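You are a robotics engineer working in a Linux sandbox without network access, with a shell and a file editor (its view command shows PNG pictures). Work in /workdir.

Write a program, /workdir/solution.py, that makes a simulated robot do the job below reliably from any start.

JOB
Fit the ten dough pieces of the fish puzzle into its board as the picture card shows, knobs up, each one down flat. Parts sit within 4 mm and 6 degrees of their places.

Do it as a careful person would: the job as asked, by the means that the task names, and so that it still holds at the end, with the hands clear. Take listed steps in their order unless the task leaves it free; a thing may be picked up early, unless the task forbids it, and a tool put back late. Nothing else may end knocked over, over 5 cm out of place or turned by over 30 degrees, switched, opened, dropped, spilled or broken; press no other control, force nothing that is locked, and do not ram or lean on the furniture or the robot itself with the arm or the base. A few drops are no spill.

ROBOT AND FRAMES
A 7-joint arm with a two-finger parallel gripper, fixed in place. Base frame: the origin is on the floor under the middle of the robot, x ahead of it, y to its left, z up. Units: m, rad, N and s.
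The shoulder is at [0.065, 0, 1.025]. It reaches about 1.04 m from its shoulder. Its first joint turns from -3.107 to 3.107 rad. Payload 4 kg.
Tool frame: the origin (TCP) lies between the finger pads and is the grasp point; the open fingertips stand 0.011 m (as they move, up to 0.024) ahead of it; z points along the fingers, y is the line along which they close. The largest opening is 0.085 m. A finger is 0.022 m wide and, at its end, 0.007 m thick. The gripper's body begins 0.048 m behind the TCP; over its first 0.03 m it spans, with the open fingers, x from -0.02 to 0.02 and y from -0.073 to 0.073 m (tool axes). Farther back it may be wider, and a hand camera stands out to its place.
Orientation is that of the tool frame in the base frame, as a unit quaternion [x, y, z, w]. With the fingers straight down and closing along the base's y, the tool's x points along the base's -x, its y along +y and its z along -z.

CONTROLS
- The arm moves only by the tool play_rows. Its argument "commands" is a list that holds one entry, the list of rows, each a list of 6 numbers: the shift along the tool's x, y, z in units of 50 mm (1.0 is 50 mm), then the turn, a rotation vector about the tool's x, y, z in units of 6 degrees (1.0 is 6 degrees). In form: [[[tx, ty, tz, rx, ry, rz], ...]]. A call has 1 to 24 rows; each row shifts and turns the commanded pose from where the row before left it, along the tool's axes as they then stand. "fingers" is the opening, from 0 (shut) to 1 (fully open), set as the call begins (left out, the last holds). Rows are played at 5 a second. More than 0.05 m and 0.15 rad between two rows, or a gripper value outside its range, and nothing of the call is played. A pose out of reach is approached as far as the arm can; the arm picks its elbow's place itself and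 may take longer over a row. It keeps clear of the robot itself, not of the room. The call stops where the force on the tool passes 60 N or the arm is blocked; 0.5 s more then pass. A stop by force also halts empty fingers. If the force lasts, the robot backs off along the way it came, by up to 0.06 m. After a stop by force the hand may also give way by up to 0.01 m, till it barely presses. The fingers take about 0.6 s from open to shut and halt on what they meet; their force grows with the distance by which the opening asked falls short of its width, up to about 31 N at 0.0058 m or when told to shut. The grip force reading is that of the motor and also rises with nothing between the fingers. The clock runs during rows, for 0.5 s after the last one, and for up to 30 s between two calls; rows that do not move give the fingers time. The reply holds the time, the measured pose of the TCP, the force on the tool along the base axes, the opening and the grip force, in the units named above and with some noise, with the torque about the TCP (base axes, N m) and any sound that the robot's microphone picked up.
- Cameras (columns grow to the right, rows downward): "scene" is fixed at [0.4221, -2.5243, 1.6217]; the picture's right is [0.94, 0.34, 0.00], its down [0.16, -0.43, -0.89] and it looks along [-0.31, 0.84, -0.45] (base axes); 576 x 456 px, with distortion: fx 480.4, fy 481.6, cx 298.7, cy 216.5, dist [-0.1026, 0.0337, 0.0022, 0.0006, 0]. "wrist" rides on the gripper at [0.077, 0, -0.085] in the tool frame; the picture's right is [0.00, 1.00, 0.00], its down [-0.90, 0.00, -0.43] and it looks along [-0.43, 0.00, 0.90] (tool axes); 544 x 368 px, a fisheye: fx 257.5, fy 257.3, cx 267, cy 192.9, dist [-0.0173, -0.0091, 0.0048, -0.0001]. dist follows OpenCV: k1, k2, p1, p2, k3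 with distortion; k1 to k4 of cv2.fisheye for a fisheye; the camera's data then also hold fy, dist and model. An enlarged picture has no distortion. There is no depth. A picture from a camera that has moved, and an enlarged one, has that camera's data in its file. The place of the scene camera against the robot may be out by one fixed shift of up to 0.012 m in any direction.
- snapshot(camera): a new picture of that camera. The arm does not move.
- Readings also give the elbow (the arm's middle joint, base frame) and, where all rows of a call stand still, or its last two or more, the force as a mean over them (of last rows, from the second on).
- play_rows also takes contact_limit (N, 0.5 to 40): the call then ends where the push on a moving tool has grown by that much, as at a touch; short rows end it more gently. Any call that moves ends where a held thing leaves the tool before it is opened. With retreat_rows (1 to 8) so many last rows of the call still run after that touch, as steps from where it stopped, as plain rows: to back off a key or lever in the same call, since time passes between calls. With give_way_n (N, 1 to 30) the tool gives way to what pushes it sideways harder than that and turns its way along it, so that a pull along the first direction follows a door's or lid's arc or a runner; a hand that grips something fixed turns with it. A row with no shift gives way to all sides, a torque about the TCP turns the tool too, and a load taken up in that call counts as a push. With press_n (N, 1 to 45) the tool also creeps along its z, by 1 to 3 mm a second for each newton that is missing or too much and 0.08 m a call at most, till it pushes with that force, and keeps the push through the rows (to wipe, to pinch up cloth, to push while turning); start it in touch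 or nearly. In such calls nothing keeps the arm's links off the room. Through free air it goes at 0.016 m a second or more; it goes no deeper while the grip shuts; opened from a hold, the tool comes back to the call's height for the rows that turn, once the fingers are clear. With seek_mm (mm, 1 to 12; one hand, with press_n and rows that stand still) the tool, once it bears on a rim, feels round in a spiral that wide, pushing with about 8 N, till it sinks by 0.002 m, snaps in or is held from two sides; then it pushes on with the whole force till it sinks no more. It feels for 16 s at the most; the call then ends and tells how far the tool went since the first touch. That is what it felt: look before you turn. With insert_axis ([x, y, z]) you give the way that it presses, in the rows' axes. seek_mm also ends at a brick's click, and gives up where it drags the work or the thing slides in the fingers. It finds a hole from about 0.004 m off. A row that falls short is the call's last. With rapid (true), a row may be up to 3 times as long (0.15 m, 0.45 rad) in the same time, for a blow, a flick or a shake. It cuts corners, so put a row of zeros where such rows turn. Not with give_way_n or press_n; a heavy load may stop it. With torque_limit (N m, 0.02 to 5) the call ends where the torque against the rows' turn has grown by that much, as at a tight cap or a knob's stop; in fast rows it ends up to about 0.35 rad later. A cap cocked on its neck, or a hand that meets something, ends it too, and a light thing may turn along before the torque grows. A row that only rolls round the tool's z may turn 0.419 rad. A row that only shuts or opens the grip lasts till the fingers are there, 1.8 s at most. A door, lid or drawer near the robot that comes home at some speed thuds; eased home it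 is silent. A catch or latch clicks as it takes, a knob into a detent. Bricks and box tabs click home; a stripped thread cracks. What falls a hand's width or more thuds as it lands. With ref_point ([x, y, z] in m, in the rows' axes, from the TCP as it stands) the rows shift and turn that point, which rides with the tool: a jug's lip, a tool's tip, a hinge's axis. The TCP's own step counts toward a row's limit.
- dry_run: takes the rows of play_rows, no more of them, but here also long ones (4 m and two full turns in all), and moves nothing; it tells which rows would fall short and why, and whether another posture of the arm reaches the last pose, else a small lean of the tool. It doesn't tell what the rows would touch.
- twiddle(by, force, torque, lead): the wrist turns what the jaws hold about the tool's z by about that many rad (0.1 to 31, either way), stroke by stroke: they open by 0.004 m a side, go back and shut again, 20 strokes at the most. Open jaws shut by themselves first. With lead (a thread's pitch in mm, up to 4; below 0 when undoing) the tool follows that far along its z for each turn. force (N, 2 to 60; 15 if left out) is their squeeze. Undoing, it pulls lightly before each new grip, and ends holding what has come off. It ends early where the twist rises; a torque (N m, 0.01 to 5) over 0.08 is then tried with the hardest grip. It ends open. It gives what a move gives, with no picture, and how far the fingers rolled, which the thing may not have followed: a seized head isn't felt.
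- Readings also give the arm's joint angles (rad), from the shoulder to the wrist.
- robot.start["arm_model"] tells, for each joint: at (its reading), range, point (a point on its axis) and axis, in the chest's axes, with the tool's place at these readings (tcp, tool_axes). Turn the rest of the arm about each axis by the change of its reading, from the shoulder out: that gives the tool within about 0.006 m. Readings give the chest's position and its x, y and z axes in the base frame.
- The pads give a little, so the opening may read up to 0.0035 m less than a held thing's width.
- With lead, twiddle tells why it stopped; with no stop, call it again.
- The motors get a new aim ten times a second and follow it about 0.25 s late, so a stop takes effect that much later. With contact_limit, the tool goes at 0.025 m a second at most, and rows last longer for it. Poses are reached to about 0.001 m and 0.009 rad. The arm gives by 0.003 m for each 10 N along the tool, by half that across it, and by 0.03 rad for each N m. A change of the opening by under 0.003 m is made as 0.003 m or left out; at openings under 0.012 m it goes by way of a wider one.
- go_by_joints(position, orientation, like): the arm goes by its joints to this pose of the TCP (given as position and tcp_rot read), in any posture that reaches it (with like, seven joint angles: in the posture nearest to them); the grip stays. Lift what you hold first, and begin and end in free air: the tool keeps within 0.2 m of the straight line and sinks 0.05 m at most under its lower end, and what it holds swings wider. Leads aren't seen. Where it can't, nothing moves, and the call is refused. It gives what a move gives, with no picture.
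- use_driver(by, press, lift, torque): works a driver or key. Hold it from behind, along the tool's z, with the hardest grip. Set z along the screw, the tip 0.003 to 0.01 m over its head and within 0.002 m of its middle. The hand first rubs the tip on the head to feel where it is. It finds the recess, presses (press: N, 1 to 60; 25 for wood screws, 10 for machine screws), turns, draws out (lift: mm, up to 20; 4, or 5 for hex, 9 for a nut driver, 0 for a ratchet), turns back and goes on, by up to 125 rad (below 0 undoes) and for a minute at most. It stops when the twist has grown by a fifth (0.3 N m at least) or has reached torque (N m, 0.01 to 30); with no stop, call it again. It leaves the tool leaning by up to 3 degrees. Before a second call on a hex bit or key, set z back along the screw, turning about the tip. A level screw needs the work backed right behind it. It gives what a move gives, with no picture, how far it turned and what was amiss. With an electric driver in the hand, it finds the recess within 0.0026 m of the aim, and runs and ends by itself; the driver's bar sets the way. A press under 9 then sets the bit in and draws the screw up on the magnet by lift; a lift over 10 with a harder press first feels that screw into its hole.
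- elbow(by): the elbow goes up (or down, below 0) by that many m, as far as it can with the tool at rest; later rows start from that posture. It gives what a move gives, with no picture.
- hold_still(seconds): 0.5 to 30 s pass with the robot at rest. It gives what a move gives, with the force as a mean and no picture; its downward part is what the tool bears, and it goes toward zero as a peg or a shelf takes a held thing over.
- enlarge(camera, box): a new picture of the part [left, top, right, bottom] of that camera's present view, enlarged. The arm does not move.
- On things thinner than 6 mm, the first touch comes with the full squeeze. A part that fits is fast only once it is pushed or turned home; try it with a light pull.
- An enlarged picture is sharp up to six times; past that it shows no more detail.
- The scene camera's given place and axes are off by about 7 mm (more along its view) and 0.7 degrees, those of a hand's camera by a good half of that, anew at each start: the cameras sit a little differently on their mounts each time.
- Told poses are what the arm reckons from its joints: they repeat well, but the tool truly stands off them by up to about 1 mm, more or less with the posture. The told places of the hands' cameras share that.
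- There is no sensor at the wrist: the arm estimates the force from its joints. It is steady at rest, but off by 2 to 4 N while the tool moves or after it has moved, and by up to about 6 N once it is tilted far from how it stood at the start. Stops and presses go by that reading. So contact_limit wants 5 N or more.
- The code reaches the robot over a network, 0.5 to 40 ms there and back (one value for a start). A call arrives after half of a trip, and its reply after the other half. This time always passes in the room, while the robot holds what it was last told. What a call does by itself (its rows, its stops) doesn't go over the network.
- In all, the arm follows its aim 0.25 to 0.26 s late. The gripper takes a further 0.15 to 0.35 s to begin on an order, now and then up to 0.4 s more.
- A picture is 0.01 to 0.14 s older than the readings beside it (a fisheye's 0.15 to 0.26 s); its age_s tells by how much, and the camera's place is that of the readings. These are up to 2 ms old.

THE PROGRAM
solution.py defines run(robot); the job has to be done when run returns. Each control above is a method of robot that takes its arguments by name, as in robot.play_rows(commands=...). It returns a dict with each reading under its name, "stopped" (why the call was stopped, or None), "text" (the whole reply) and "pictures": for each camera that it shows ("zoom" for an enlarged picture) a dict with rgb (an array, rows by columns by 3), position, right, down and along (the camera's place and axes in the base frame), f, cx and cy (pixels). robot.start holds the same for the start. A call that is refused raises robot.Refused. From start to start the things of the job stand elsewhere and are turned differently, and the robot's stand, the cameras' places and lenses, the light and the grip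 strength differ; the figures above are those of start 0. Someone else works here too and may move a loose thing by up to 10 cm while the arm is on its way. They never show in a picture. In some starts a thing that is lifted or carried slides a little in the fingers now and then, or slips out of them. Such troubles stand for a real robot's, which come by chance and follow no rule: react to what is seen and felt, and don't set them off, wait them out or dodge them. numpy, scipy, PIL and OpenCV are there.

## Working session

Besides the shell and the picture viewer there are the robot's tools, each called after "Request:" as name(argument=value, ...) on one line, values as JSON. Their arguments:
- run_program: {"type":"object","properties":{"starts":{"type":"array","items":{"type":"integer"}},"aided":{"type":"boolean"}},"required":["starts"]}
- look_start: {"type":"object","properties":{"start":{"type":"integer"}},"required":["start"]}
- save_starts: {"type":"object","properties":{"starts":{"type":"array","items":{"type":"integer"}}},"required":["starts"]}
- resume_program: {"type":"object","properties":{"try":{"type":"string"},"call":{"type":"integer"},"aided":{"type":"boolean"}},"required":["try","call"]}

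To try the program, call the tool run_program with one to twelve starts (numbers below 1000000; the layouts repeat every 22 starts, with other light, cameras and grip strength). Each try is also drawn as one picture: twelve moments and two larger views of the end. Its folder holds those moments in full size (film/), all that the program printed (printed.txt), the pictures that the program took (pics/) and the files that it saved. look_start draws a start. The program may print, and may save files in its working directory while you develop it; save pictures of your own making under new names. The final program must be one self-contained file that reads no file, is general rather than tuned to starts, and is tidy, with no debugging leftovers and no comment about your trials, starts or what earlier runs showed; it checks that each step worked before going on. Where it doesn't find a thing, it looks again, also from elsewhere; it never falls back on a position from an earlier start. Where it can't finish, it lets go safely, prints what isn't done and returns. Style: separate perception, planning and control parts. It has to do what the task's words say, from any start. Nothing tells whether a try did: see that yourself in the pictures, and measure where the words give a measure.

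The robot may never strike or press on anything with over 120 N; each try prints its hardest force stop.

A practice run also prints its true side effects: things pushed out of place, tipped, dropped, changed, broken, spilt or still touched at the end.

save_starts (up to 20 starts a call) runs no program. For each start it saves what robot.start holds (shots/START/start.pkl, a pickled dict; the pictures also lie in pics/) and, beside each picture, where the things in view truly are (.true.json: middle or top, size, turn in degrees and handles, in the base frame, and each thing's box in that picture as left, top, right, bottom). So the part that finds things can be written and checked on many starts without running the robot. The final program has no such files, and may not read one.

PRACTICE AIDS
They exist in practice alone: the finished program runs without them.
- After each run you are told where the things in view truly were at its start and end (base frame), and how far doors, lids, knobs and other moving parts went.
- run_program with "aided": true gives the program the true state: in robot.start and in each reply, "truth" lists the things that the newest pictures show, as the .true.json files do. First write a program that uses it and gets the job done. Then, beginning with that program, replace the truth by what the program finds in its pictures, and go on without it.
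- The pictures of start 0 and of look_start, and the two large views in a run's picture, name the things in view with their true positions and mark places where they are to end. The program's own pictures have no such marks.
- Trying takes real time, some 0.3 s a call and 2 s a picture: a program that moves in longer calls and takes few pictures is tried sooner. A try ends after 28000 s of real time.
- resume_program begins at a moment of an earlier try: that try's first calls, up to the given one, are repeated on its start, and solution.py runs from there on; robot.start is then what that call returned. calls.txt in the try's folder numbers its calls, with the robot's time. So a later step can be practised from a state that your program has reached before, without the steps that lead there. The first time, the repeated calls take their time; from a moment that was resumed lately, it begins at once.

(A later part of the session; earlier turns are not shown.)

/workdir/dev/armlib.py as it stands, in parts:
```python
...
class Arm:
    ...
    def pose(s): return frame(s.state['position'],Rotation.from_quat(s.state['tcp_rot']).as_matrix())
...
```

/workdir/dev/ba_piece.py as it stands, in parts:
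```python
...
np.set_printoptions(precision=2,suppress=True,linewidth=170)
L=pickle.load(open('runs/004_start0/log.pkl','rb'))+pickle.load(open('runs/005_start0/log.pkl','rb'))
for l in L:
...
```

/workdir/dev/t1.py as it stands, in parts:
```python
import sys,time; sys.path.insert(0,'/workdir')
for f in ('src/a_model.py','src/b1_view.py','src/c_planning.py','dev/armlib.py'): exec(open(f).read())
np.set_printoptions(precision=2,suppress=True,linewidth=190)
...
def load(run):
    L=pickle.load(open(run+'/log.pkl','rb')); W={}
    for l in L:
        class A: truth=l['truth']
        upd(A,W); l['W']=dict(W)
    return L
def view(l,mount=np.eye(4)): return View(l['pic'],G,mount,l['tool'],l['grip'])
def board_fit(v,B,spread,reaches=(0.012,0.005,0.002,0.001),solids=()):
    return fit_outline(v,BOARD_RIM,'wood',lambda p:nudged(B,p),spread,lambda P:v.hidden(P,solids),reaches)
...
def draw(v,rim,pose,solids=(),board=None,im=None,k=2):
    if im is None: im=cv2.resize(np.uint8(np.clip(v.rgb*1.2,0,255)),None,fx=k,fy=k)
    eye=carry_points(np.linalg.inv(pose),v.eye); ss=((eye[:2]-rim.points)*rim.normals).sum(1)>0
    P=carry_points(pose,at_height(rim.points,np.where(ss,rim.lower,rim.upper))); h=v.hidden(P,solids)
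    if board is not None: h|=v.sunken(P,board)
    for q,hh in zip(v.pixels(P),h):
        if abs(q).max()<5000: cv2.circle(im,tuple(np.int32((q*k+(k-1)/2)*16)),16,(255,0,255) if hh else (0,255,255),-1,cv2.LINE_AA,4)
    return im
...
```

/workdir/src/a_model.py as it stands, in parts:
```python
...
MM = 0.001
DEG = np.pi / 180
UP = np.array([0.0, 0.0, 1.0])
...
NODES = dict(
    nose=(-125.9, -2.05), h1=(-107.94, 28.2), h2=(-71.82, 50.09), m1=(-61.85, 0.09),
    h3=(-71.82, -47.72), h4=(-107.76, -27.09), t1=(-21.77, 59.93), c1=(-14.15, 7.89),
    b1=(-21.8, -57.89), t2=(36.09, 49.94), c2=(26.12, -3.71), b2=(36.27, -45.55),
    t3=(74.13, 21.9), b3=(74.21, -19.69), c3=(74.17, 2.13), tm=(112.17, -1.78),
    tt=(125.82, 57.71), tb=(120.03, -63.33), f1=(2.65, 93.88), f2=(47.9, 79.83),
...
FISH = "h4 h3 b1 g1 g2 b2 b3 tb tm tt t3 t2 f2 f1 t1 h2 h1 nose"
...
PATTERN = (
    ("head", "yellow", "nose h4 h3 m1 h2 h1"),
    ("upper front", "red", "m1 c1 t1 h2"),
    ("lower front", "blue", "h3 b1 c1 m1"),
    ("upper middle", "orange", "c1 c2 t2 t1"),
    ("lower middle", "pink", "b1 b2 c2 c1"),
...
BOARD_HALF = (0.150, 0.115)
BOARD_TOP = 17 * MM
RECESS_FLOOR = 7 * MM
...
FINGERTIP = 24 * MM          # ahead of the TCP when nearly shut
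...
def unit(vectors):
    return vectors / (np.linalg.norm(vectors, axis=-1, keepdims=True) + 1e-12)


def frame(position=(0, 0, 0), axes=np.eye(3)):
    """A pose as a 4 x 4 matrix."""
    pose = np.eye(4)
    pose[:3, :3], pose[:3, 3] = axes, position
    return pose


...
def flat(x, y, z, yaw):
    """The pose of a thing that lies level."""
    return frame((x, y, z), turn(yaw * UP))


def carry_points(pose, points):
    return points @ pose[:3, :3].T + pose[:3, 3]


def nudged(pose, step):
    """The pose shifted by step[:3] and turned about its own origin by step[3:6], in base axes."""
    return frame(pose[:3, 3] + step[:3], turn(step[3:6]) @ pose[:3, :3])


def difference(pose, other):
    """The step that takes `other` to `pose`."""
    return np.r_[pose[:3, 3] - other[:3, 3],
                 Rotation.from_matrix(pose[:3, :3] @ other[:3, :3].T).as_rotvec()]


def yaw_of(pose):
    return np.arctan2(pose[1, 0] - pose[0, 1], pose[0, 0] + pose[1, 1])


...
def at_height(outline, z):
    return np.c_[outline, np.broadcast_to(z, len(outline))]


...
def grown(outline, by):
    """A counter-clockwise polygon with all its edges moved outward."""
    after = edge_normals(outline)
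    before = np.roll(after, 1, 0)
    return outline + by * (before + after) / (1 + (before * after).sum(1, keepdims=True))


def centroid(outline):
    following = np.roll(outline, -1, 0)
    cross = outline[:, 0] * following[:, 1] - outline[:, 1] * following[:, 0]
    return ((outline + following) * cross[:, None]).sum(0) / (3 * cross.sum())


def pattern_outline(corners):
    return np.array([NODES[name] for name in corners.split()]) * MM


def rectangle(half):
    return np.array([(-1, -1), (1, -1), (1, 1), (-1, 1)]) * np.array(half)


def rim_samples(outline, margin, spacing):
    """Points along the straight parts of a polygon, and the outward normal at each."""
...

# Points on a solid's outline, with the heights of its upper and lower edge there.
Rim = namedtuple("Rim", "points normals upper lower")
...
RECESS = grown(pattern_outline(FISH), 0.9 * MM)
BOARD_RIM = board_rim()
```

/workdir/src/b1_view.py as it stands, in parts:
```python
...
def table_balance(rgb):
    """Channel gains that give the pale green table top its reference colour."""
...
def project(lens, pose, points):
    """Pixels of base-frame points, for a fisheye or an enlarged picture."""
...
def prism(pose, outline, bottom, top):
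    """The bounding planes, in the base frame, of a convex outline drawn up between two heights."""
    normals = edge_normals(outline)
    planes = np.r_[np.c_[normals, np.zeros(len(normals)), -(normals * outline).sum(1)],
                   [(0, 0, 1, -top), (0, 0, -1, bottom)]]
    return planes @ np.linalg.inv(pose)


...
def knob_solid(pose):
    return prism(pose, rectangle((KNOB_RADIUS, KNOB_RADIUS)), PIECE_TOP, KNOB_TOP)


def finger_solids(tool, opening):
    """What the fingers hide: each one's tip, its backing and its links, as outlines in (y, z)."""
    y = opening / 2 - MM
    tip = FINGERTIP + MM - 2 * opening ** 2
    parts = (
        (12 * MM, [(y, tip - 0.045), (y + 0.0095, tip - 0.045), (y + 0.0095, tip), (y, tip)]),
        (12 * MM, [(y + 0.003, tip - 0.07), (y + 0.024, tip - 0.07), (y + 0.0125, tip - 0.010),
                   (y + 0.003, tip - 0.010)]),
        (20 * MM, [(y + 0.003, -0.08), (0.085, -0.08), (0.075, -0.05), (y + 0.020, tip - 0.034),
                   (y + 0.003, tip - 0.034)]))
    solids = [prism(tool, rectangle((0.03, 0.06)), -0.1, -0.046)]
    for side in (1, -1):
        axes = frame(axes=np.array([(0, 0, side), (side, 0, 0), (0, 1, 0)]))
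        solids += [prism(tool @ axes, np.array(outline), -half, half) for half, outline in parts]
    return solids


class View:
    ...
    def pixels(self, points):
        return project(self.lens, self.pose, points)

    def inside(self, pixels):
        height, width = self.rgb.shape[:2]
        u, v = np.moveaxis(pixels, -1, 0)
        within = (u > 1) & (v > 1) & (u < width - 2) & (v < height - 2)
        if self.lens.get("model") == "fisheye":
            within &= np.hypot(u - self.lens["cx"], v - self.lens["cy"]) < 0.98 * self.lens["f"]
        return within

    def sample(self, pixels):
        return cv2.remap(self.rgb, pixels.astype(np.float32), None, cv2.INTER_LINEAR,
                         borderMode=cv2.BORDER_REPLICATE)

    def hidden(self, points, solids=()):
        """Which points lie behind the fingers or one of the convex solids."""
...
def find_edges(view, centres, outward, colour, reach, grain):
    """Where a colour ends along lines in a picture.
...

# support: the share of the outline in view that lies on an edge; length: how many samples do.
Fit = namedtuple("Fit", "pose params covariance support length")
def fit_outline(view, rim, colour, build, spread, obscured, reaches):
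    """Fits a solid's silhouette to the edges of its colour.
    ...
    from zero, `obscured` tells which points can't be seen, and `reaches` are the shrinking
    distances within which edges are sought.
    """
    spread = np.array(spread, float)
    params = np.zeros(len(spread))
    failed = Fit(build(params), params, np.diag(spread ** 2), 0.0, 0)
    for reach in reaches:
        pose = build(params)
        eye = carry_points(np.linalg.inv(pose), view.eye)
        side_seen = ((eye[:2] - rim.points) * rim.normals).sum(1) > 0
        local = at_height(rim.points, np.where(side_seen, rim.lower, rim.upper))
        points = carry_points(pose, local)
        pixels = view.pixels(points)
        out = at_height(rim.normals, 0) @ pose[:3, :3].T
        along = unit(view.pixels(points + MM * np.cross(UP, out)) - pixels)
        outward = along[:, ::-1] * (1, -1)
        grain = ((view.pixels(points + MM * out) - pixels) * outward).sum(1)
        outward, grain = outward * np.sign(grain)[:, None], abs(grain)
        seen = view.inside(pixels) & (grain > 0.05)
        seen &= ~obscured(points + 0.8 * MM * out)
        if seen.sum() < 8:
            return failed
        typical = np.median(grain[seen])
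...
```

View /workdir/pics/m.png

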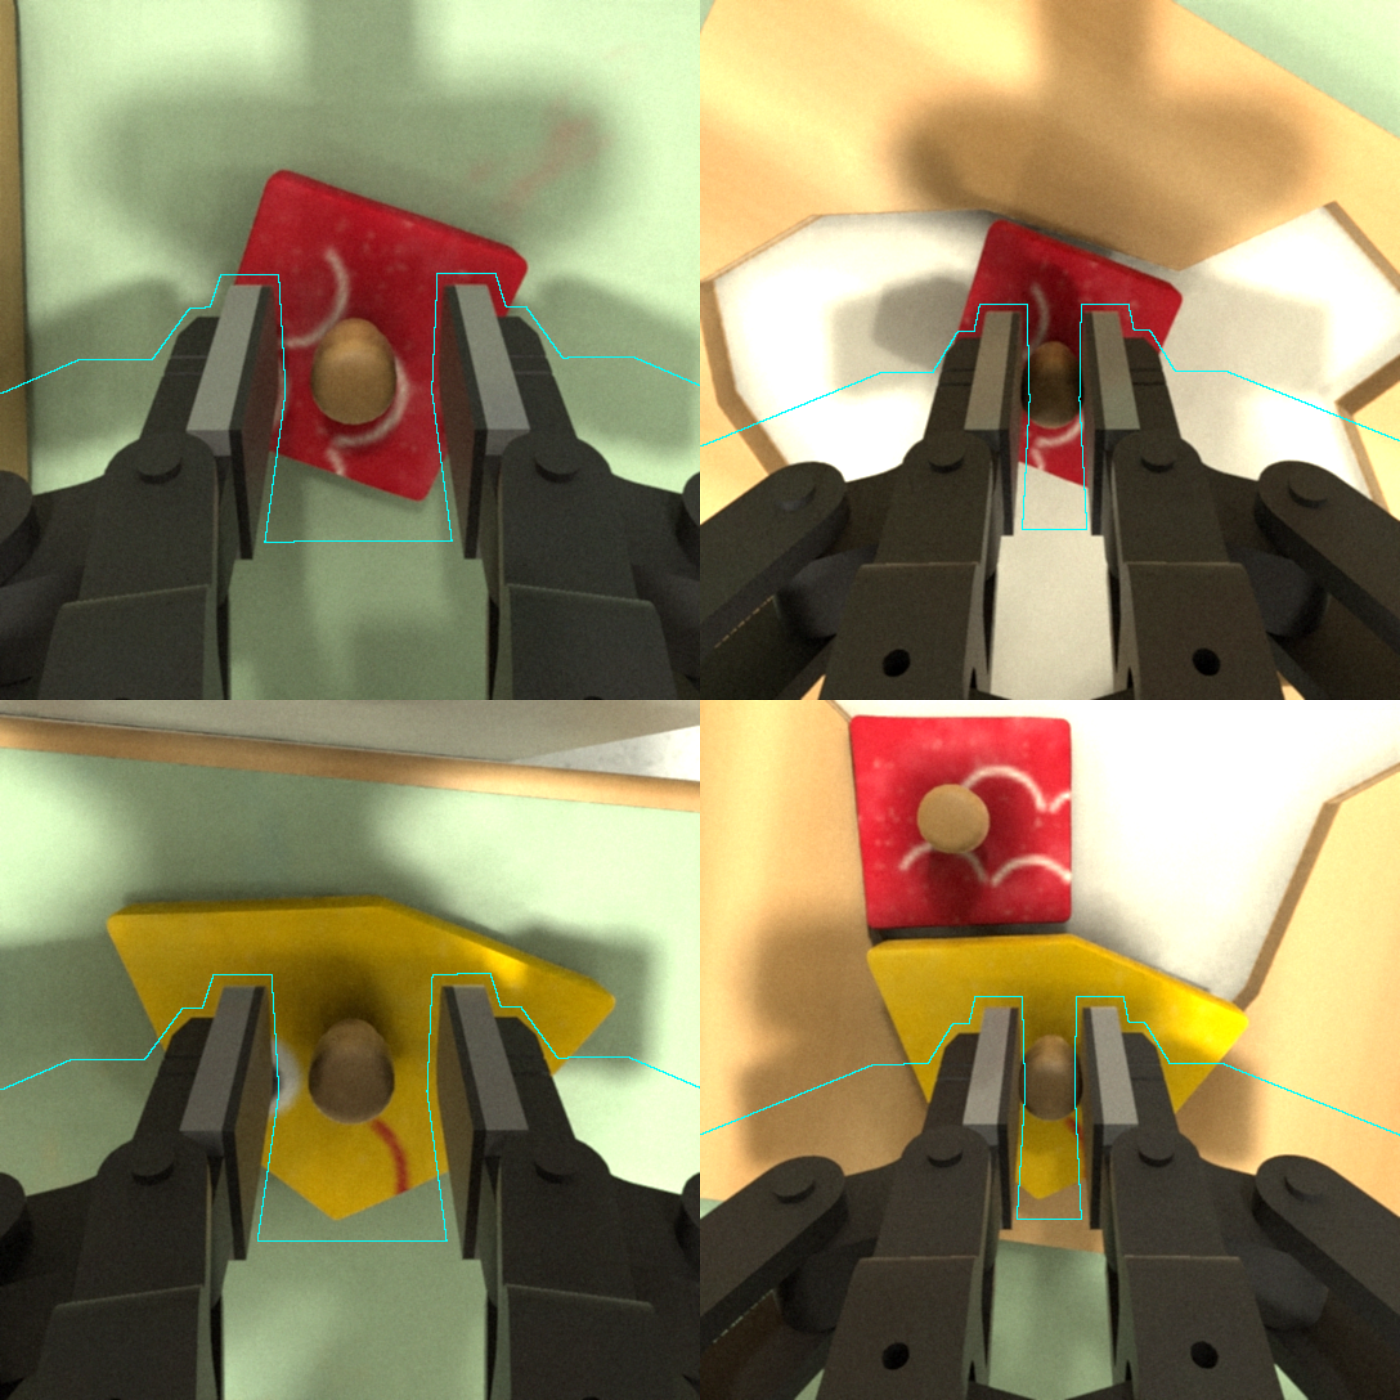

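```bash
cd /workdir; cat > dev/t2.py <<'E'
exec(open('dev/t1.py').read().split("if __name__")[0])
L=load('runs/011_start0'); G=table_balance(L[0]['pic']['rgb'])
C=[l for l in L if l['tag']=='cal']
for l in pickle.load(open('runs/004_start0/log.pkl','rb')):
    if l['tag'].startswith('board'):
        l['tool']=frame(l['position'],Rotation.from_quat(l['tcp_rot']).as_matrix()); C.append(l)
C+=[l for l in L if l['tag'] in('hover','after') and l['i']==8]
keys={}
for l in C: l['k']=keys.setdefault(tuple(np.round(l['tool'][:3,3],3)),len(keys))
NK=len(keys); print(len(C),NK)
M=nudged(np.eye(4),np.array([.3,4,1,-.38,.3,0])/K); B=flat(.469,.4357,.73,-42.56*DEG)
def eid(o,m,sp):
    return np.concatenate([np.full(int((np.linalg.norm(b-a)-2*m)/sp)+1,j) for j,(a,b) in enumerate(zip(o,np.roll(o,-1,0)))])
E=np.r_[eid(RECESS,.004,.0025),18+eid(rectangle(BOARD_HALF),.02,.005)]; rim=BOARD_RIM
share=np.concatenate([np.linspace(0,1,(E==j).sum()) for j in range(22)])
obs=[]
for l in C:
    v=view(l,M); f=board_fit(v,B,[.003]*3+[.003]*3); pose=f.pose
    eye=carry_points(np.linalg.inv(pose),v.eye); vv=((eye[:2]-rim.points)*rim.normals).sum(1)/eye[2]; ss=vv>0
    P=carry_points(pose,at_height(rim.points,np.where(ss,rim.lower,rim.upper))); px=v.pixels(P); out=at_height(rim.normals,0)@pose[:3,:3].T
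    al=unit(v.pixels(P+MM*np.cross(UP,out))-px); ow=al[:,::-1]*(1,-1); g=((v.pixels(P+MM*out)-px)*ow).sum(1); ow=ow*np.sign(g)[:,None]; g=abs(g)
    s=v.inside(px)&~v.hidden(P); ty=np.median(g[s]); off,good=find_edges(v,px[s],ow[s],'wood',2*ty,ty); u=np.flatnonzero(s)[good]
    obs.append(dict(v=v,k=l['k'],u=u,e=px[u]+off[good,None]*ow[u],ow=ow[u],g=g[u],vv=vv[u],fish='dist' in l['pic']))
def res(x,raw=False):
    Mx=nudged(M,x[:6]); Bx=nudged(B,np.r_[x[6:9],0,0,x[9]]); h=x[10:14]; d=x[14:58].reshape(22,2); dv=x[58:].reshape(NK,6); r=[]
    for o in obs:
        u=o['u']; e=E[u]; ss=o['vv']>0; z=np.where(ss,rim.lower[u],rim.upper[u])+h[(e>=18)*2+ss]
        p=rim.points[u]+rim.normals[u]*(d[e,0]+d[e,1]*(share[u]-.5))[:,None]
        r.append(((project(o['v'].lens,nudged(o['v'].told@Mx,dv[o['k']]),carry_points(Bx,at_height(p,z)))-o['e'])*o['ow']).sum(1)/o['g'])
    if raw: return r
    r=np.concatenate([q*(0.5 if o['fish'] else 1) for q,o in zip(r,obs)]); r=np.sign(r)*np.sqrt(np.log1p((r/.2)**2))*.2/.3
    return np.r_[r,d.ravel()/.0005,h/.002,(dv/np.array([.0003]*3+[.001]*3)).ravel(),x[8]/.0003]
s=least_squares(res,np.zeros(58+6*NK),x_scale=1e-3,max_nfev=30); x=s.x
print('mount',difference(nudged(M,x[:6]),np.eye(4))*K,'board',x[6:10]*1e3); print('h rec up, rec low, out up, out low',x[10:14]*1e3); print(x[14:58].reshape(22,2).T*1e3); print(x[58:].reshape(NK,6)*1e3)
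r=res(x,True)
for fish in (0,1):
  R=np.concatenate([q for q,o in zip(r,obs) if o['fish']==fish]); V=np.concatenate([o['vv'] for o in obs if o['fish']==fish]); EE=np.concatenate([E[o['u']] for o in obs if o['fish']==fish])
  for outer in (0,1):
    print('fish',fish,'outer',outer)
    for a,b in zip((-3,-1,-.6,-.3,-.15,-.05,0,.05,.1,.15,.3,.6,1),(-1,-.6,-.3,-.15,-.05,0,.05,.1,.15,.3,.6,1,3)):
        m=(V>a)&(V<=b)&((EE>=18)==outer)
        if m.sum()>10: print('  ',a,b,m.sum(),np.percentile(R[m],[10,50,90]))
pickle.dump((G,nudged(M,x[:6]),nudged(B,np.r_[x[6:9],0,0,x[9]])),open('dev/cal0.pkl','wb'))
E
python dev/t2.py
```

```text
36 18
mount [ 0.21  3.6   1.69 -0.32  0.21  0.11] board [-0.12  0.11 -0.09 -2.39]
h rec up, rec low, out up, out low [-3.09 -0.05 -1.26  0.22]
[[ 0.4   0.47  0.45  0.18  0.64  0.45  0.61  0.46  0.34  0.71  0.55  0.76  0.35  0.38  0.55  0.57  0.39  0.38  0.22  0.35  0.33  0.38]
 [-0.19  0.17 -0.27 -0.12  0.22  0.08 -0.15  0.12 -0.2  -0.04  0.07  0.05  0.12  0.26  0.12  0.03 -0.08 -0.09 -0.05 -0.14  0.18  0.08]]
[[ 0.1   0.03 -0.03 -0.27  0.32  0.08]
 [-0.12 -0.01 -0.04  0.13  0.32  0.04]
 [ 0.04 -0.02  0.48  0.39  0.55  0.93]
 [-0.03  0.02  0.15  0.45  0.    0.44]
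 [ 0.06  0.02  0.21 -0.01 -0.82 -0.45]
 [-0.12  0.13  0.18  1.03  0.07 -0.43]
 [-0.07  0.11 -0.29 -0.07 -0.15 -0.52]
 [-0.03 -0.16 -0.15 -0.11 -0.49 -1.13]
 [-0.02  0.09 -0.05  0.32 -0.15 -0.33]
 [ 0.07 -0.21 -0.17  0.34 -0.1  -0.77]
 [-0.   -0.13 -0.07  0.44 -0.41 -0.9 ]
 [ 0.23 -0.14 -0.12  0.58  0.54 -0.24]
 [-0.07 -0.12  0.11  0.33  0.23 -0.44]
 [-0.1  -0.06  0.06 -0.56 -0.08  0.63]
 [ 0.15  0.03  0.18  0.24  0.14  0.07]
 [ 0.07  0.21 -0.15 -0.34 -0.18  1.07]
 [-0.16  0.03 -0.26 -0.16 -0.25  0.77]
 [-0.    0.2   0.05  0.04 -0.54  0.92]]
fish 0 outer 0
   -0.6 -0.3 72 [-0.19 -0.13 -0.06]
   -0.3 -0.15 231 [-0.1   0.02  0.17]
   -0.15 -0.05 174 [-0.01  0.14  0.42]
   -0.05 0 199 [-0.17  0.02  0.14]
   0 0.05 100 [-0.39 -0.09  0.05]
   0.05 0.1 378 [-0.23  0.01  0.18]
   0.1 0.15 396 [-0.22 -0.06  0.21]
   0.15 0.3 1274 [-0.21 -0.04  0.26]
   0.3 0.6 1862 [-0.12 -0.    0.2 ]
   0.6 1 336 [-0.07  0.02  0.15]
fish 0 outer 1
   -1 -0.6 368 [-0.29 -0.03  0.17]
   -0.6 -0.3 944 [-0.11  0.01  0.12]
   -0.3 -0.15 203 [-0.06  0.01  0.07]
   0 0.05 72 [0.04 0.13 0.27]
fish 1 outer 0
   -1 -0.6 11 [-0.48 -0.42 -0.34]
   -0.6 -0.3 30 [-0.27  0.32  0.57]
   -0.3 -0.15 86 [0.02 0.38 1.05]
   -0.15 -0.05 41 [-0.02  0.34  0.59]
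   -0.05 0 95 [-0.91  0.32  0.58]
   0 0.05 35 [-0.13  0.22  0.48]
   0.05 0.1 167 [-0.59  0.14  0.67]
   0.1 0.15 146 [-0.13  0.53  1.22]
   0.15 0.3 496 [-0.3   0.57  1.3 ]
   0.3 0.6 377 [-0.31  0.27  0.95]
   0.6 1 125 [-0.34  0.08  0.72]
fish 1 outer 1
   -1 -0.6 241 [-0.12  0.34  0.77]
   -0.6 -0.3 492 [-0.85 -0.34  0.56]
   -0.3 -0.15 92 [-0.44 -0.31 -0.16]
   0 0.05 106 [-0.53 -0.39 -0.26]
```

```bash
cd /workdir; python - <<'E'
import pickle,cv2,numpy as np
L=pickle.load(open('runs/011_start0/log.pkl','rb'))
a=[l for l in L if l['tag']=='after' and 'dist' not in l['pic']]
c=[l for l in L if l['tag']=='cal' and 'dist' not in l['pic']]
ims=[cv2.resize(l['pic']['rgb'],(850,850),interpolation=cv2.INTER_CUBIC) for l in (a[0],a[1],a[2],c[0])]
cv2.imwrite('pics/m.png',np.vstack([np.hstack(ims[:2]),np.hstack(ims[2:])])[...,::-1])
E
```

```text
(no output)
```

View /workdir/pics/m.png

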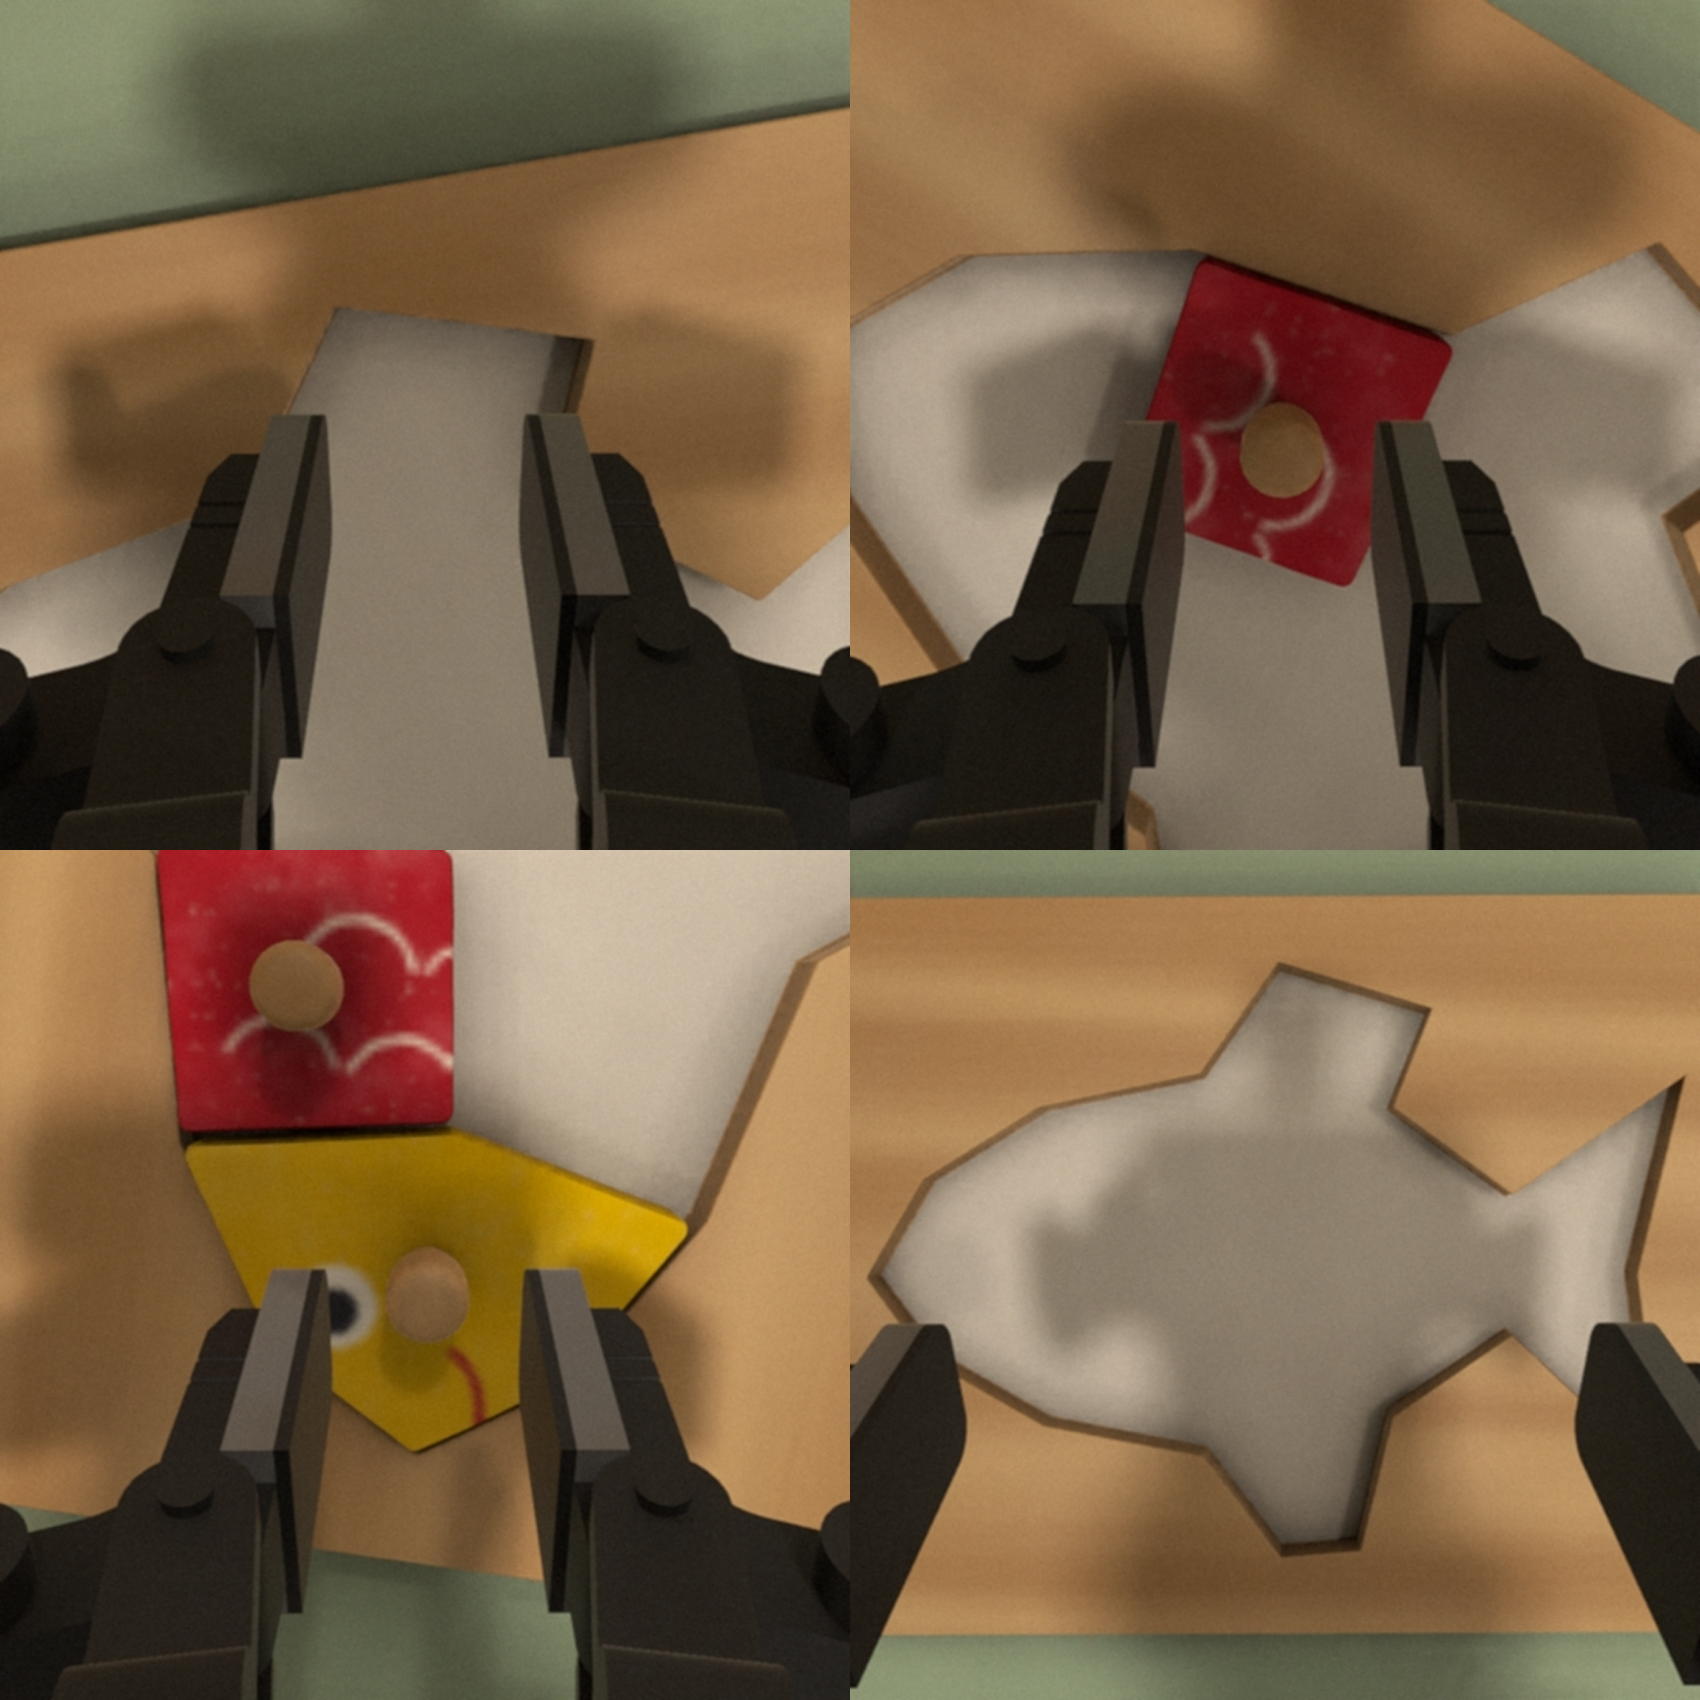

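```bash
cd /workdir; cat > dev/t3.py <<'E'
src=open('dev/t2.py').read()
exec(src.split("obs=[]")[0])
G,M,B=pickle.load(open('dev/cal0.pkl','rb'))
rows={0:[],1:[]}
offs=np.arange(-4,10,0.02)*MM
for l in C:
    if 'dist' in l['pic'] or l['pic']['f']<600: continue
    v=view(l,M); pose=B
    eye=carry_points(np.linalg.inv(pose),v.eye); vv=((eye[:2]-rim.points)*rim.normals).sum(1)/(eye[2]-BOARD_TOP)
    P=carry_points(pose,at_height(rim.points,BOARD_TOP)); out=at_height(rim.normals,0)@pose[:3,:3].T
    px=v.pixels(P[:,None]+offs[:,None]*out[:,None]); ok=v.inside(px).all(1)&~v.hidden(P)&~v.hidden(P+0.01*out)
    pr=v.sample(px)
    for j in range(22):
        m=ok&(E==j)
        if m.sum()>4: rows[int(j>=18)].append((vv[m].mean(),pr[m].mean(0)))
ims=[]
for k in (0,1):
    im=np.zeros((1100,len(offs),3),np.uint8)
    for vv,p in rows[k]:
        y=int(550+vv*550)
        if 0<y<1096: im[y:y+4]=np.clip(p*150/p[0,0]*1.3,0,255)
    for o in range(-4,10): im[::6,int((o+4)*50)]=(255,255,255) if o==0 else (0,0,255)
    for vv in np.arange(0,1,.02): cv2.circle(im,(int((vv*(10 if k==0 else 17)+4)*50),int(550+vv*550)),1,(0,255,0),-1)
    ims.append(im)
cv2.imwrite('pics/m.png',np.hstack(ims)[...,::-1])
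E
python dev/t3.py
```

```text
36 18
```

View /workdir/pics/m.png

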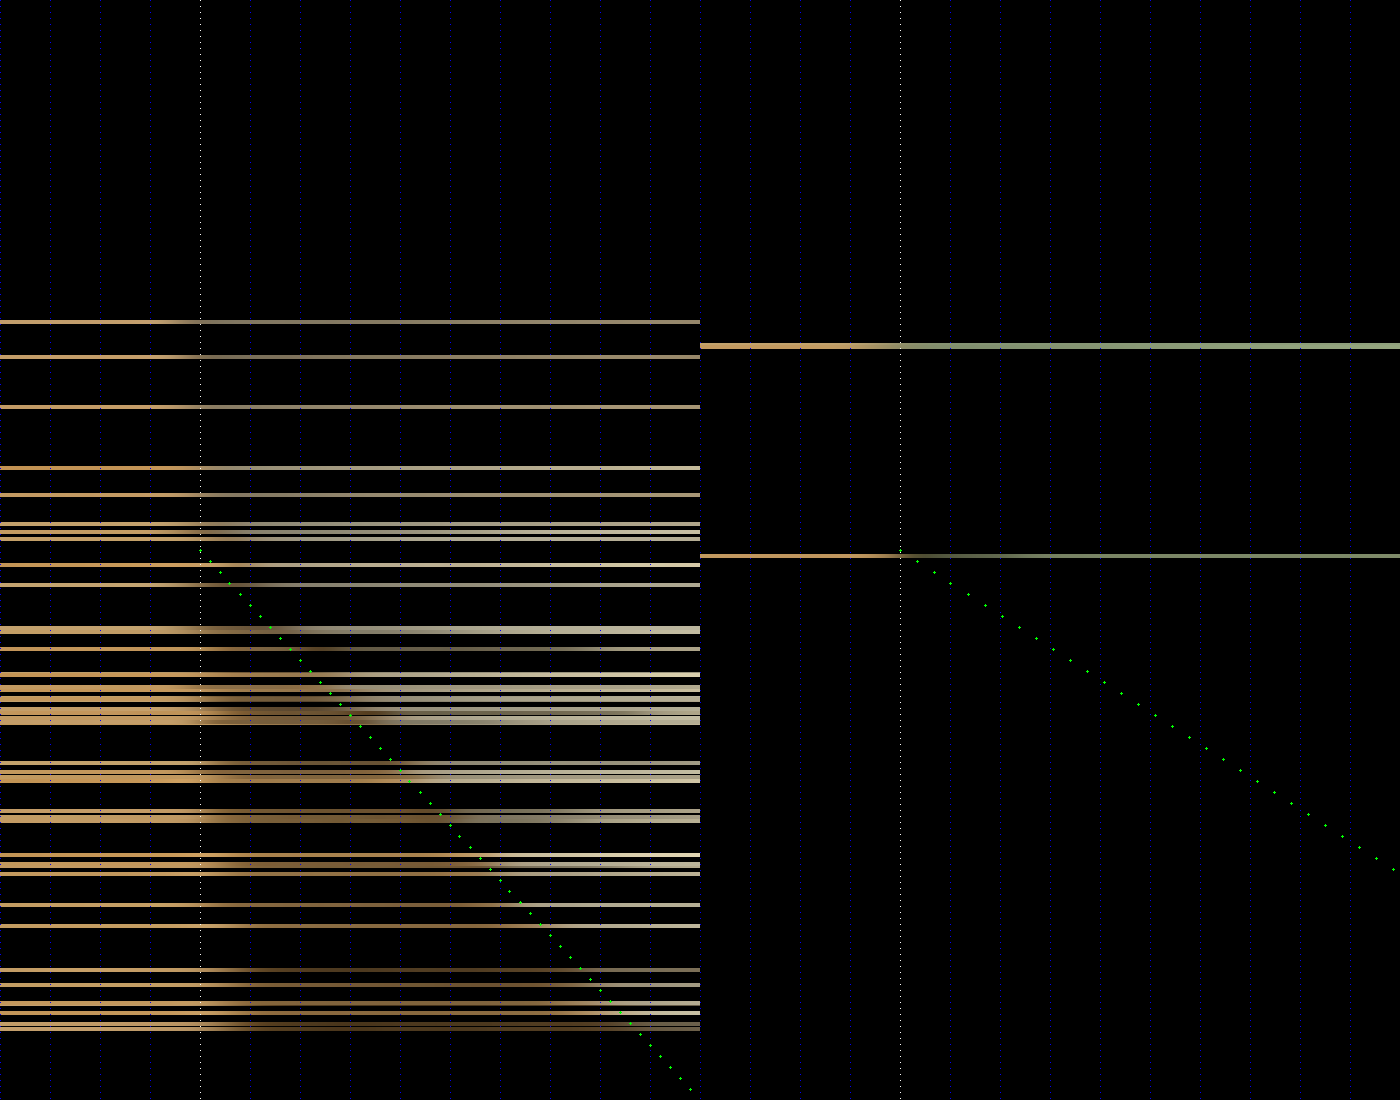

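```bash
cd /workdir; python - <<'E'
import re
s=open('src/a_model.py').read()
a=s.index('# Points on a solid'); 
s=s[:a]+'''# Points along a solid's upper and lower edge, and the outward normal at each.
Rim = namedtuple("Rim", "upper lower normals")


def rim_of(outline, upper, lower, margin, spacing, side=1):
    """The rim along an outline; `upper` and `lower` are (offset, height) in mm; side -1 is a hole."""
    points, normals = rim_samples(outline, margin * MM, spacing * MM)
    edges = [at_height(points + offset * MM * normals, z * MM) for offset, z in (upper, lower)]
    return Rim(*edges, side * at_height(normals, 0))


class Piece:
    """One piece.  Its origin lies on its underside, below the knob."""

    def __init__(self, name, colour, corners):
        self.name, self.colour = f"{colour} {name}", colour
        outline = grown(pattern_outline(corners), -0.7 * MM)
        middle = centroid(outline)
        self.outline = outline - middle
        self.place = flat(*middle, RECESS_FLOOR, 0)
        self.radius = np.linalg.norm(self.outline, axis=1).max()
        self.rim = rim_of(self.outline, (0, 12.4), (0, 1.6), 3.5, 1.2)


PIECES = [Piece(*entry) for entry in PATTERN]
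RECESS = grown(pattern_outline(FISH), 1.0 * MM)
BOARD_RIM = Rim(*map(np.concatenate, zip(
    rim_of(RECESS, (0.1, 16.3), (-0.8, 7.7), 4, 2, side=-1),
    rim_of(rectangle(BOARD_HALF), (0, 16.3), (0, 0), 20, 4))))

'''
open('src/a_model.py','w').write(s)
s=open('src/b1_view.py').read()
s=s.replace('''        eye = carry_points(np.linalg.inv(pose), view.eye)
        side_seen = ((eye[:2] - rim.points) * rim.normals).sum(1) > 0
        local = at_height(rim.points, np.where(side_seen, rim.lower, rim.upper))
        points = carry_points(pose, local)
        pixels = view.pixels(points)
        out = at_height(rim.normals, 0) @ pose[:3, :3].T
''','''        local = silhouette(rim, carry_points(np.linalg.inv(pose), view.eye))
        points = carry_points(pose, local)
        pixels = view.pixels(points)
        out = rim.normals @ pose[:3, :3].T
''')
s=s.replace('''# support: the share''','''def silhouette(rim, eye):
    """Of each pair of rim points, the one that the eye sees farther out."""
    slope = ((eye - rim.upper) * rim.normals).sum(1) / (eye[2] - rim.upper[:, 2])
    drop = rim.lower - rim.upper
    side_seen = (drop * rim.normals).sum(1) > slope * drop[:, 2]
    return np.where(side_seen[:, None], rim.lower, rim.upper)


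# support: the share''')
a=s.index('    y = opening / 2 - MM'); b=s.index('    for side in (1, -1):')
s=s[:a]+'''    y = opening / 2 - 0.7 * MM
    tip = FINGERTIP + 0.3 * MM - 2 * opening ** 2
    parts = (
        (11.5 * MM, [(y, tip - 0.040), (y + 0.0085, tip - 0.040), (y + 0.0085, tip), (y, tip)]),
        (8 * MM, [(y + 0.003, tip - 0.06), (y + 0.0205, tip - 0.06), (y + 0.016, tip - 0.0135),
                  (y + 0.012, tip - 0.0085), (y + 0.003, tip - 0.0085)]),
        (14 * MM, [(y + 0.003, -0.09), (0.075, -0.09), (0.068, -0.05), (y + 0.022, tip - 0.040),
                   (y + 0.003, tip - 0.037)]))
    solids = [prism(tool, rectangle((0.03, 0.06)), -0.12, -0.065)]
'''+s[b:]
open('src/b1_view.py','w').write(s)
s=open('dev/t1.py').read()
s=s.replace("eye=carry_points(np.linalg.inv(pose),v.eye); ss=((eye[:2]-rim.points)*rim.normals).sum(1)>0\n    P=carry_points(pose,at_height(rim.points,np.where(ss,rim.lower,rim.upper)))","P=carry_points(pose,silhouette(rim,carry_points(np.linalg.inv(pose),v.eye)))")
open('dev/t1.py','w').write(s)
E
cat > dev/t4.py <<'E'
exec(open('dev/t1.py').read().split("if __name__")[0])
from scipy.sparse import lil_matrix
L=load('runs/011_start0'); G,M,B=pickle.load(open('dev/cal0.pkl','rb')); W0=L[0]['W']
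C=[(l,'B') for l in L if l['tag']=='cal' and 'dist' not in l['pic']]+[(l,'B') for l in L if l['tag'] in('hover','after') and l['i']==8 and 'dist' not in l['pic']]
for l in pickle.load(open('runs/004_start0/log.pkl','rb'))+pickle.load(open('runs/005_start0/log.pkl','rb')):
    l['tool']=frame(l['position'],Rotation.from_quat(l['tcp_rot']).as_matrix())
    if l['tag'].startswith('board'): C.append((l,'B'))
    if l['tag'].startswith('piece'): C.append((l,int(l['tag'][5:])))
keys={}
for l,_ in C: l['k']=keys.setdefault(tuple(np.round(l['tool'][:3,3],3)),len(keys))
NK=len(keys); print(len(C),NK)
names=list(NODES)
def eid(o,m,sp): return np.concatenate([np.full(int((np.linalg.norm(b-a)-2*m)/sp)+1,j) for j,(a,b) in enumerate(zip(o,np.roll(o,-1,0)))])
EID={'B':np.r_[eid(RECESS,.004,.002),18+eid(rectangle(BOARD_HALF),.02,.004)],**{i:eid(P.outline,.0035,.0012) for i,P in enumerate(PIECES)}}
SH={k:np.concatenate([np.linspace(0,1,(e==j).sum()) for j in range(e.max()+1)]) for k,e in EID.items()}
IDX={'B':[names.index(n) for n in FISH.split()],**{i:[names.index(n) for n in p[2].split()] for i,p in enumerate(PATTERN)}}
obs=[]; P0={'B':B}
for l,b in C:
    v=view(l,M); rim=BOARD_RIM if b=='B' else PIECES[b].rim; col='wood' if b=='B' else PIECES[b].colour
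    T=B if b=='B' else W0[b]
    f=fit_outline(v,rim,col,lambda p:nudged(T,p),[.003,.003,.0005,.002,.002,.03],lambda P:v.hidden(P,[] if b=='B' else [knob_solid(T)]),(.006,.003,.0015)); pose=f.pose
    if f.support<0.7: print('low',l['tag'],f.support); 
    P0.setdefault(b,flat(*pose[:2,3],.73,yaw_of(pose)))
    eye=carry_points(np.linalg.inv(pose),v.eye); loc=silhouette(rim,eye); ss=loc[:,2]<0.01; vv=((eye-rim.upper)*rim.normals).sum(1)/eye[2]
    P=carry_points(pose,loc); px=v.pixels(P); out=rim.normals@pose[:3,:3].T
    al=unit(v.pixels(P+MM*np.cross(UP,out))-px); ow=al[:,::-1]*(1,-1); g=((v.pixels(P+MM*out)-px)*ow).sum(1); ow=ow*np.sign(g)[:,None]; g=abs(g)
    s=v.inside(px)&~v.hidden(P,[] if b=='B' else [knob_solid(T)]); ty=np.median(g[s]); off,good=find_edges(v,px[s],ow[s],col,1.5*ty,ty); u=np.flatnonzero(s)[good]; e=px[u]+off[good,None]*ow[u]
    k=slice(None,None,2); u=u[k]
    obs.append(dict(v=v,k=l['k'],b=b,u=u,e=e[k],ow=ow[u],g=g[u],vv=vv[u],ss=ss[u],loc=loc[u],n=rim.normals[u],ty=(EID[b][u]>=18)*1 if b=='B' else np.full(len(u),2)))
def un(x): return x[:6],x[6:10],x[10:22].reshape(3,2,2),x[22:66].reshape(22,2),x[66:96].reshape(10,3),x[96:].reshape(NK,6)
def res(x,raw=False):
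    m,bb,h,nd,pp,dv=un(x); Mx=nudged(M,m); r=[]
    for o in obs:
        b=o['b']; T=nudged(B,np.r_[bb[:3],0,0,bb[3]]) if b=='B' else nudged(P0[b],np.r_[pp[b,:2],bb[2],0,0,pp[b,2]])
        hh=h[o['ty'],o['ss']*1]; e=EID[b][o['u']]; ix=np.array(IDX[b]); sh=SH[b][o['u']][:,None]; ee=np.minimum(e,len(ix)-1)
        d=(nd[ix[ee]]*(1-sh)+sh*nd[ix[(ee+1)%len(ix)]])*(e<18)[:,None]
        p=o['loc']+o['n']*hh[:,:1]+np.c_[d,hh[:,1]]
        r.append(((project(o['v'].lens,nudged(o['v'].told@Mx,dv[o['k']]),carry_points(T,p))-o['e'])*o['ow']).sum(1)/o['g'])
    if raw: return r
    r=np.concatenate(r); r=np.sign(r)*np.sqrt(np.log1p((r/.15)**2))*.15/.25
    return np.r_[r,nd.ravel()/.0004,h.ravel()/.002,h[1,1,1]/.0001,(dv/np.array([.0002]*3+[.0005]*3)).ravel(),(B[2,3]+bb[2]-.73)/.0005]
x=np.zeros(96+6*NK)
for it in range(5):
    r0=res(x); J=np.zeros((len(r0),len(x)))
    for j in range(96): d=x.copy(); d[j]+=1e-6; J[:,j]=(res(d)-r0)/1e-6
    rowk=np.concatenate([np.full(len(o['u']),o['k']) for o in obs]); n=len(rowk)
    for c in range(6):
        d=x.copy(); d[96+c::6]+=1e-6; dr=(res(d)-r0)/1e-6; J[np.arange(n),96+6*rowk+c]=dr[:n]; rr=n+44+12+1+np.arange(NK)*6+c; J[rr,96+np.arange(NK)*6+c]=dr[rr]
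    H=J.T@J; dx=-np.linalg.solve(H,J.T@r0)
    a=min((1,.6,.3,.1),key=lambda a:(res(x+a*dx)**2).sum()); x=x+a*dx; print(it,a,(res(x)**2).sum())
m,bb,h,nd,pp,dv=un(x); sd=un(np.sqrt(np.diag(np.linalg.inv(H))))
print('mount',difference(nudged(M,m),np.eye(4))*K,'board',(B[:3,3]+bb[:3])*1e3,(yaw_of(B)+bb[3])/DEG); print('h [recess,outer,piece][upper,lower][off,z]\n',h.reshape(3,4)*1e3,'\n',sd[2].reshape(3,4)*1e3); print(nd.T*1e3); print(dv.std(0)*1e3)
print({n:tuple(np.round(np.array(NODES[n])+d*1e3,2).tolist()) for n,d in zip(names,nd)})
r=np.concatenate(res(x,True)); V=np.concatenate([o['vv'] for o in obs]); TY=np.concatenate([o['ty'] for o in obs])
for ty in range(3):
    print('type',ty); e=(-3,-1,-.6,-.3,-.15,-.05,0,.05,.1,.15,.3,.6,1,3)
    for a,b in zip(e,e[1:]):
        m_=(V>a)&(V<=b)&(TY==ty)
        if m_.sum()>10: print('  ',a,b,m_.sum(),np.percentile(r[m_],[10,50,90]))
for i in range(10): print(i,np.percentile(np.concatenate([q for q,o in zip(res(x,True),obs) if o['b']==i]),[10,50,90]))
pickle.dump((G,nudged(M,m),nudged(B,np.r_[bb[:3],0,0,bb[3]])),open('dev/cal0.pkl','wb'))
E
time python dev/t4.py
```

```text
84 74
0 0.6 1730.1718567308524
1 1 1358.2565490829218
2 1 1328.448269041456
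3 1 1324.818449473261
4 1 1324.0304495346709
mount [ 0.31  3.9   1.67 -0.31  0.19  0.06] board [468.96 435.74 729.99] -42.65498864702059
h [recess,outer,piece][upper,lower][off,z]
 [[ 0.39 -0.12  0.18  0.19]
 [-0.15  0.38  0.03  0.  ]
 [-0.05 -0.43 -0.03 -0.27]] 
 [[0.07 0.54 0.02 0.52]
 [0.06 0.51 0.09 0.1 ]
 [0.03 0.5  0.03 0.51]]
[[-0.01  0.06 -0.13 -0.08 -0.11 -0.03 -0.14  0.18 -0.09 -0.12  0.05 -0.02  0.03  0.03 -0.09 -0.09  0.1   0.01 -0.36 -0.19 -0.26 -0.03]
 [-0.04 -0.03 -0.06 -0.14 -0.2  -0.12  0.05 -0.08 -0.11  0.09 -0.03 -0.2   0.04 -0.14 -0.16 -0.19  0.09 -0.26  0.11  0.19 -0.26 -0.29]]
[0.1  0.14 0.11 0.17 0.14 0.17]
{'nose': (-125.91, -2.09), 'h1': (-107.88, 28.17), 'h2': (-71.95, 50.03), 'm1': (-61.93, -0.05), 'h3': (-71.93, -47.92), 'h4': (-107.79, -27.21), 't1': (-21.91, 59.98), 'c1': (-13.97, 7.81), 'b1': (-21.89, -58.0), 't2': (35.97, 50.03), 'c2': (26.17, -3.74), 'b2': (36.25, -45.75), 't3': (74.16, 21.94), 'b3': (74.24, -19.83), 'c3': (74.08, 1.97), 'tm': (112.08, -1.97), 'tt': (125.92, 57.8), 'tb': (120.04, -63.59), 'f1': (2.29, 93.99), 'f2': (47.71, 80.02), 'g1': (2.19, -90.08), 'g2': (25.98, -87.9)}
type 0
   -0.6 -0.3 48 [-0.12 -0.02  0.11]
   -0.3 -0.15 187 [-0.13  0.    0.13]
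   -0.15 -0.05 120 [-0.22 -0.03  0.07]
   -0.05 0 137 [-0.08  0.    0.13]
   0 0.05 64 [-0.11 -0.    0.09]
   0.05 0.1 234 [-0.1   0.1   0.32]
   0.1 0.15 203 [-0.1  -0.01  0.36]
   0.15 0.3 820 [-0.12 -0.01  0.29]
   0.3 0.6 1223 [-0.1  -0.    0.24]
   0.6 1 205 [-0.09 -0.    0.12]
type 1
   -1 -0.6 280 [-0.16  0.    0.25]
   -0.6 -0.3 696 [-0.09 -0.    0.11]
   -0.3 -0.15 62 [-0.09 -0.03  0.04]
   0 0.05 45 [-0.08 -0.    0.06]
type 2
   -1 -0.6 347 [-0.17 -0.02  0.15]
   -0.6 -0.3 737 [-0.11  0.01  0.15]
   -0.3 -0.15 571 [-0.12  0.02  0.16]
   -0.15 -0.05 383 [-0.15 -0.01  0.12]
   -0.05 0 229 [-0.18 -0.04  0.15]
   0 0.05 292 [-0.18 -0.    0.14]
   0.05 0.1 258 [-0.17 -0.    0.19]
   0.1 0.15 240 [-0.11  0.02  0.21]
   0.15 0.3 316 [-0.15  0.    0.18]
   0.3 0.6 336 [-0.13 -0.    0.17]
   0.6 1 15 [-0.26 -0.1   0.04]
0 [-0.13 -0.01  0.16]
1 [-0.14 -0.02  0.08]
2 [-0.15  0.02  0.2 ]
3 [-0.14 -0.01  0.21]
4 [-0.21 -0.01  0.13]
5 [-0.15 -0.01  0.12]
6 [-0.1   0.02  0.18]
7 [-0.17  0.01  0.16]
8 [-0.07  0.05  0.22]
9 [-0.17 -0.02  0.13]
real	0m6.441s
user	0m6.545s
sys	0m0.643s
```

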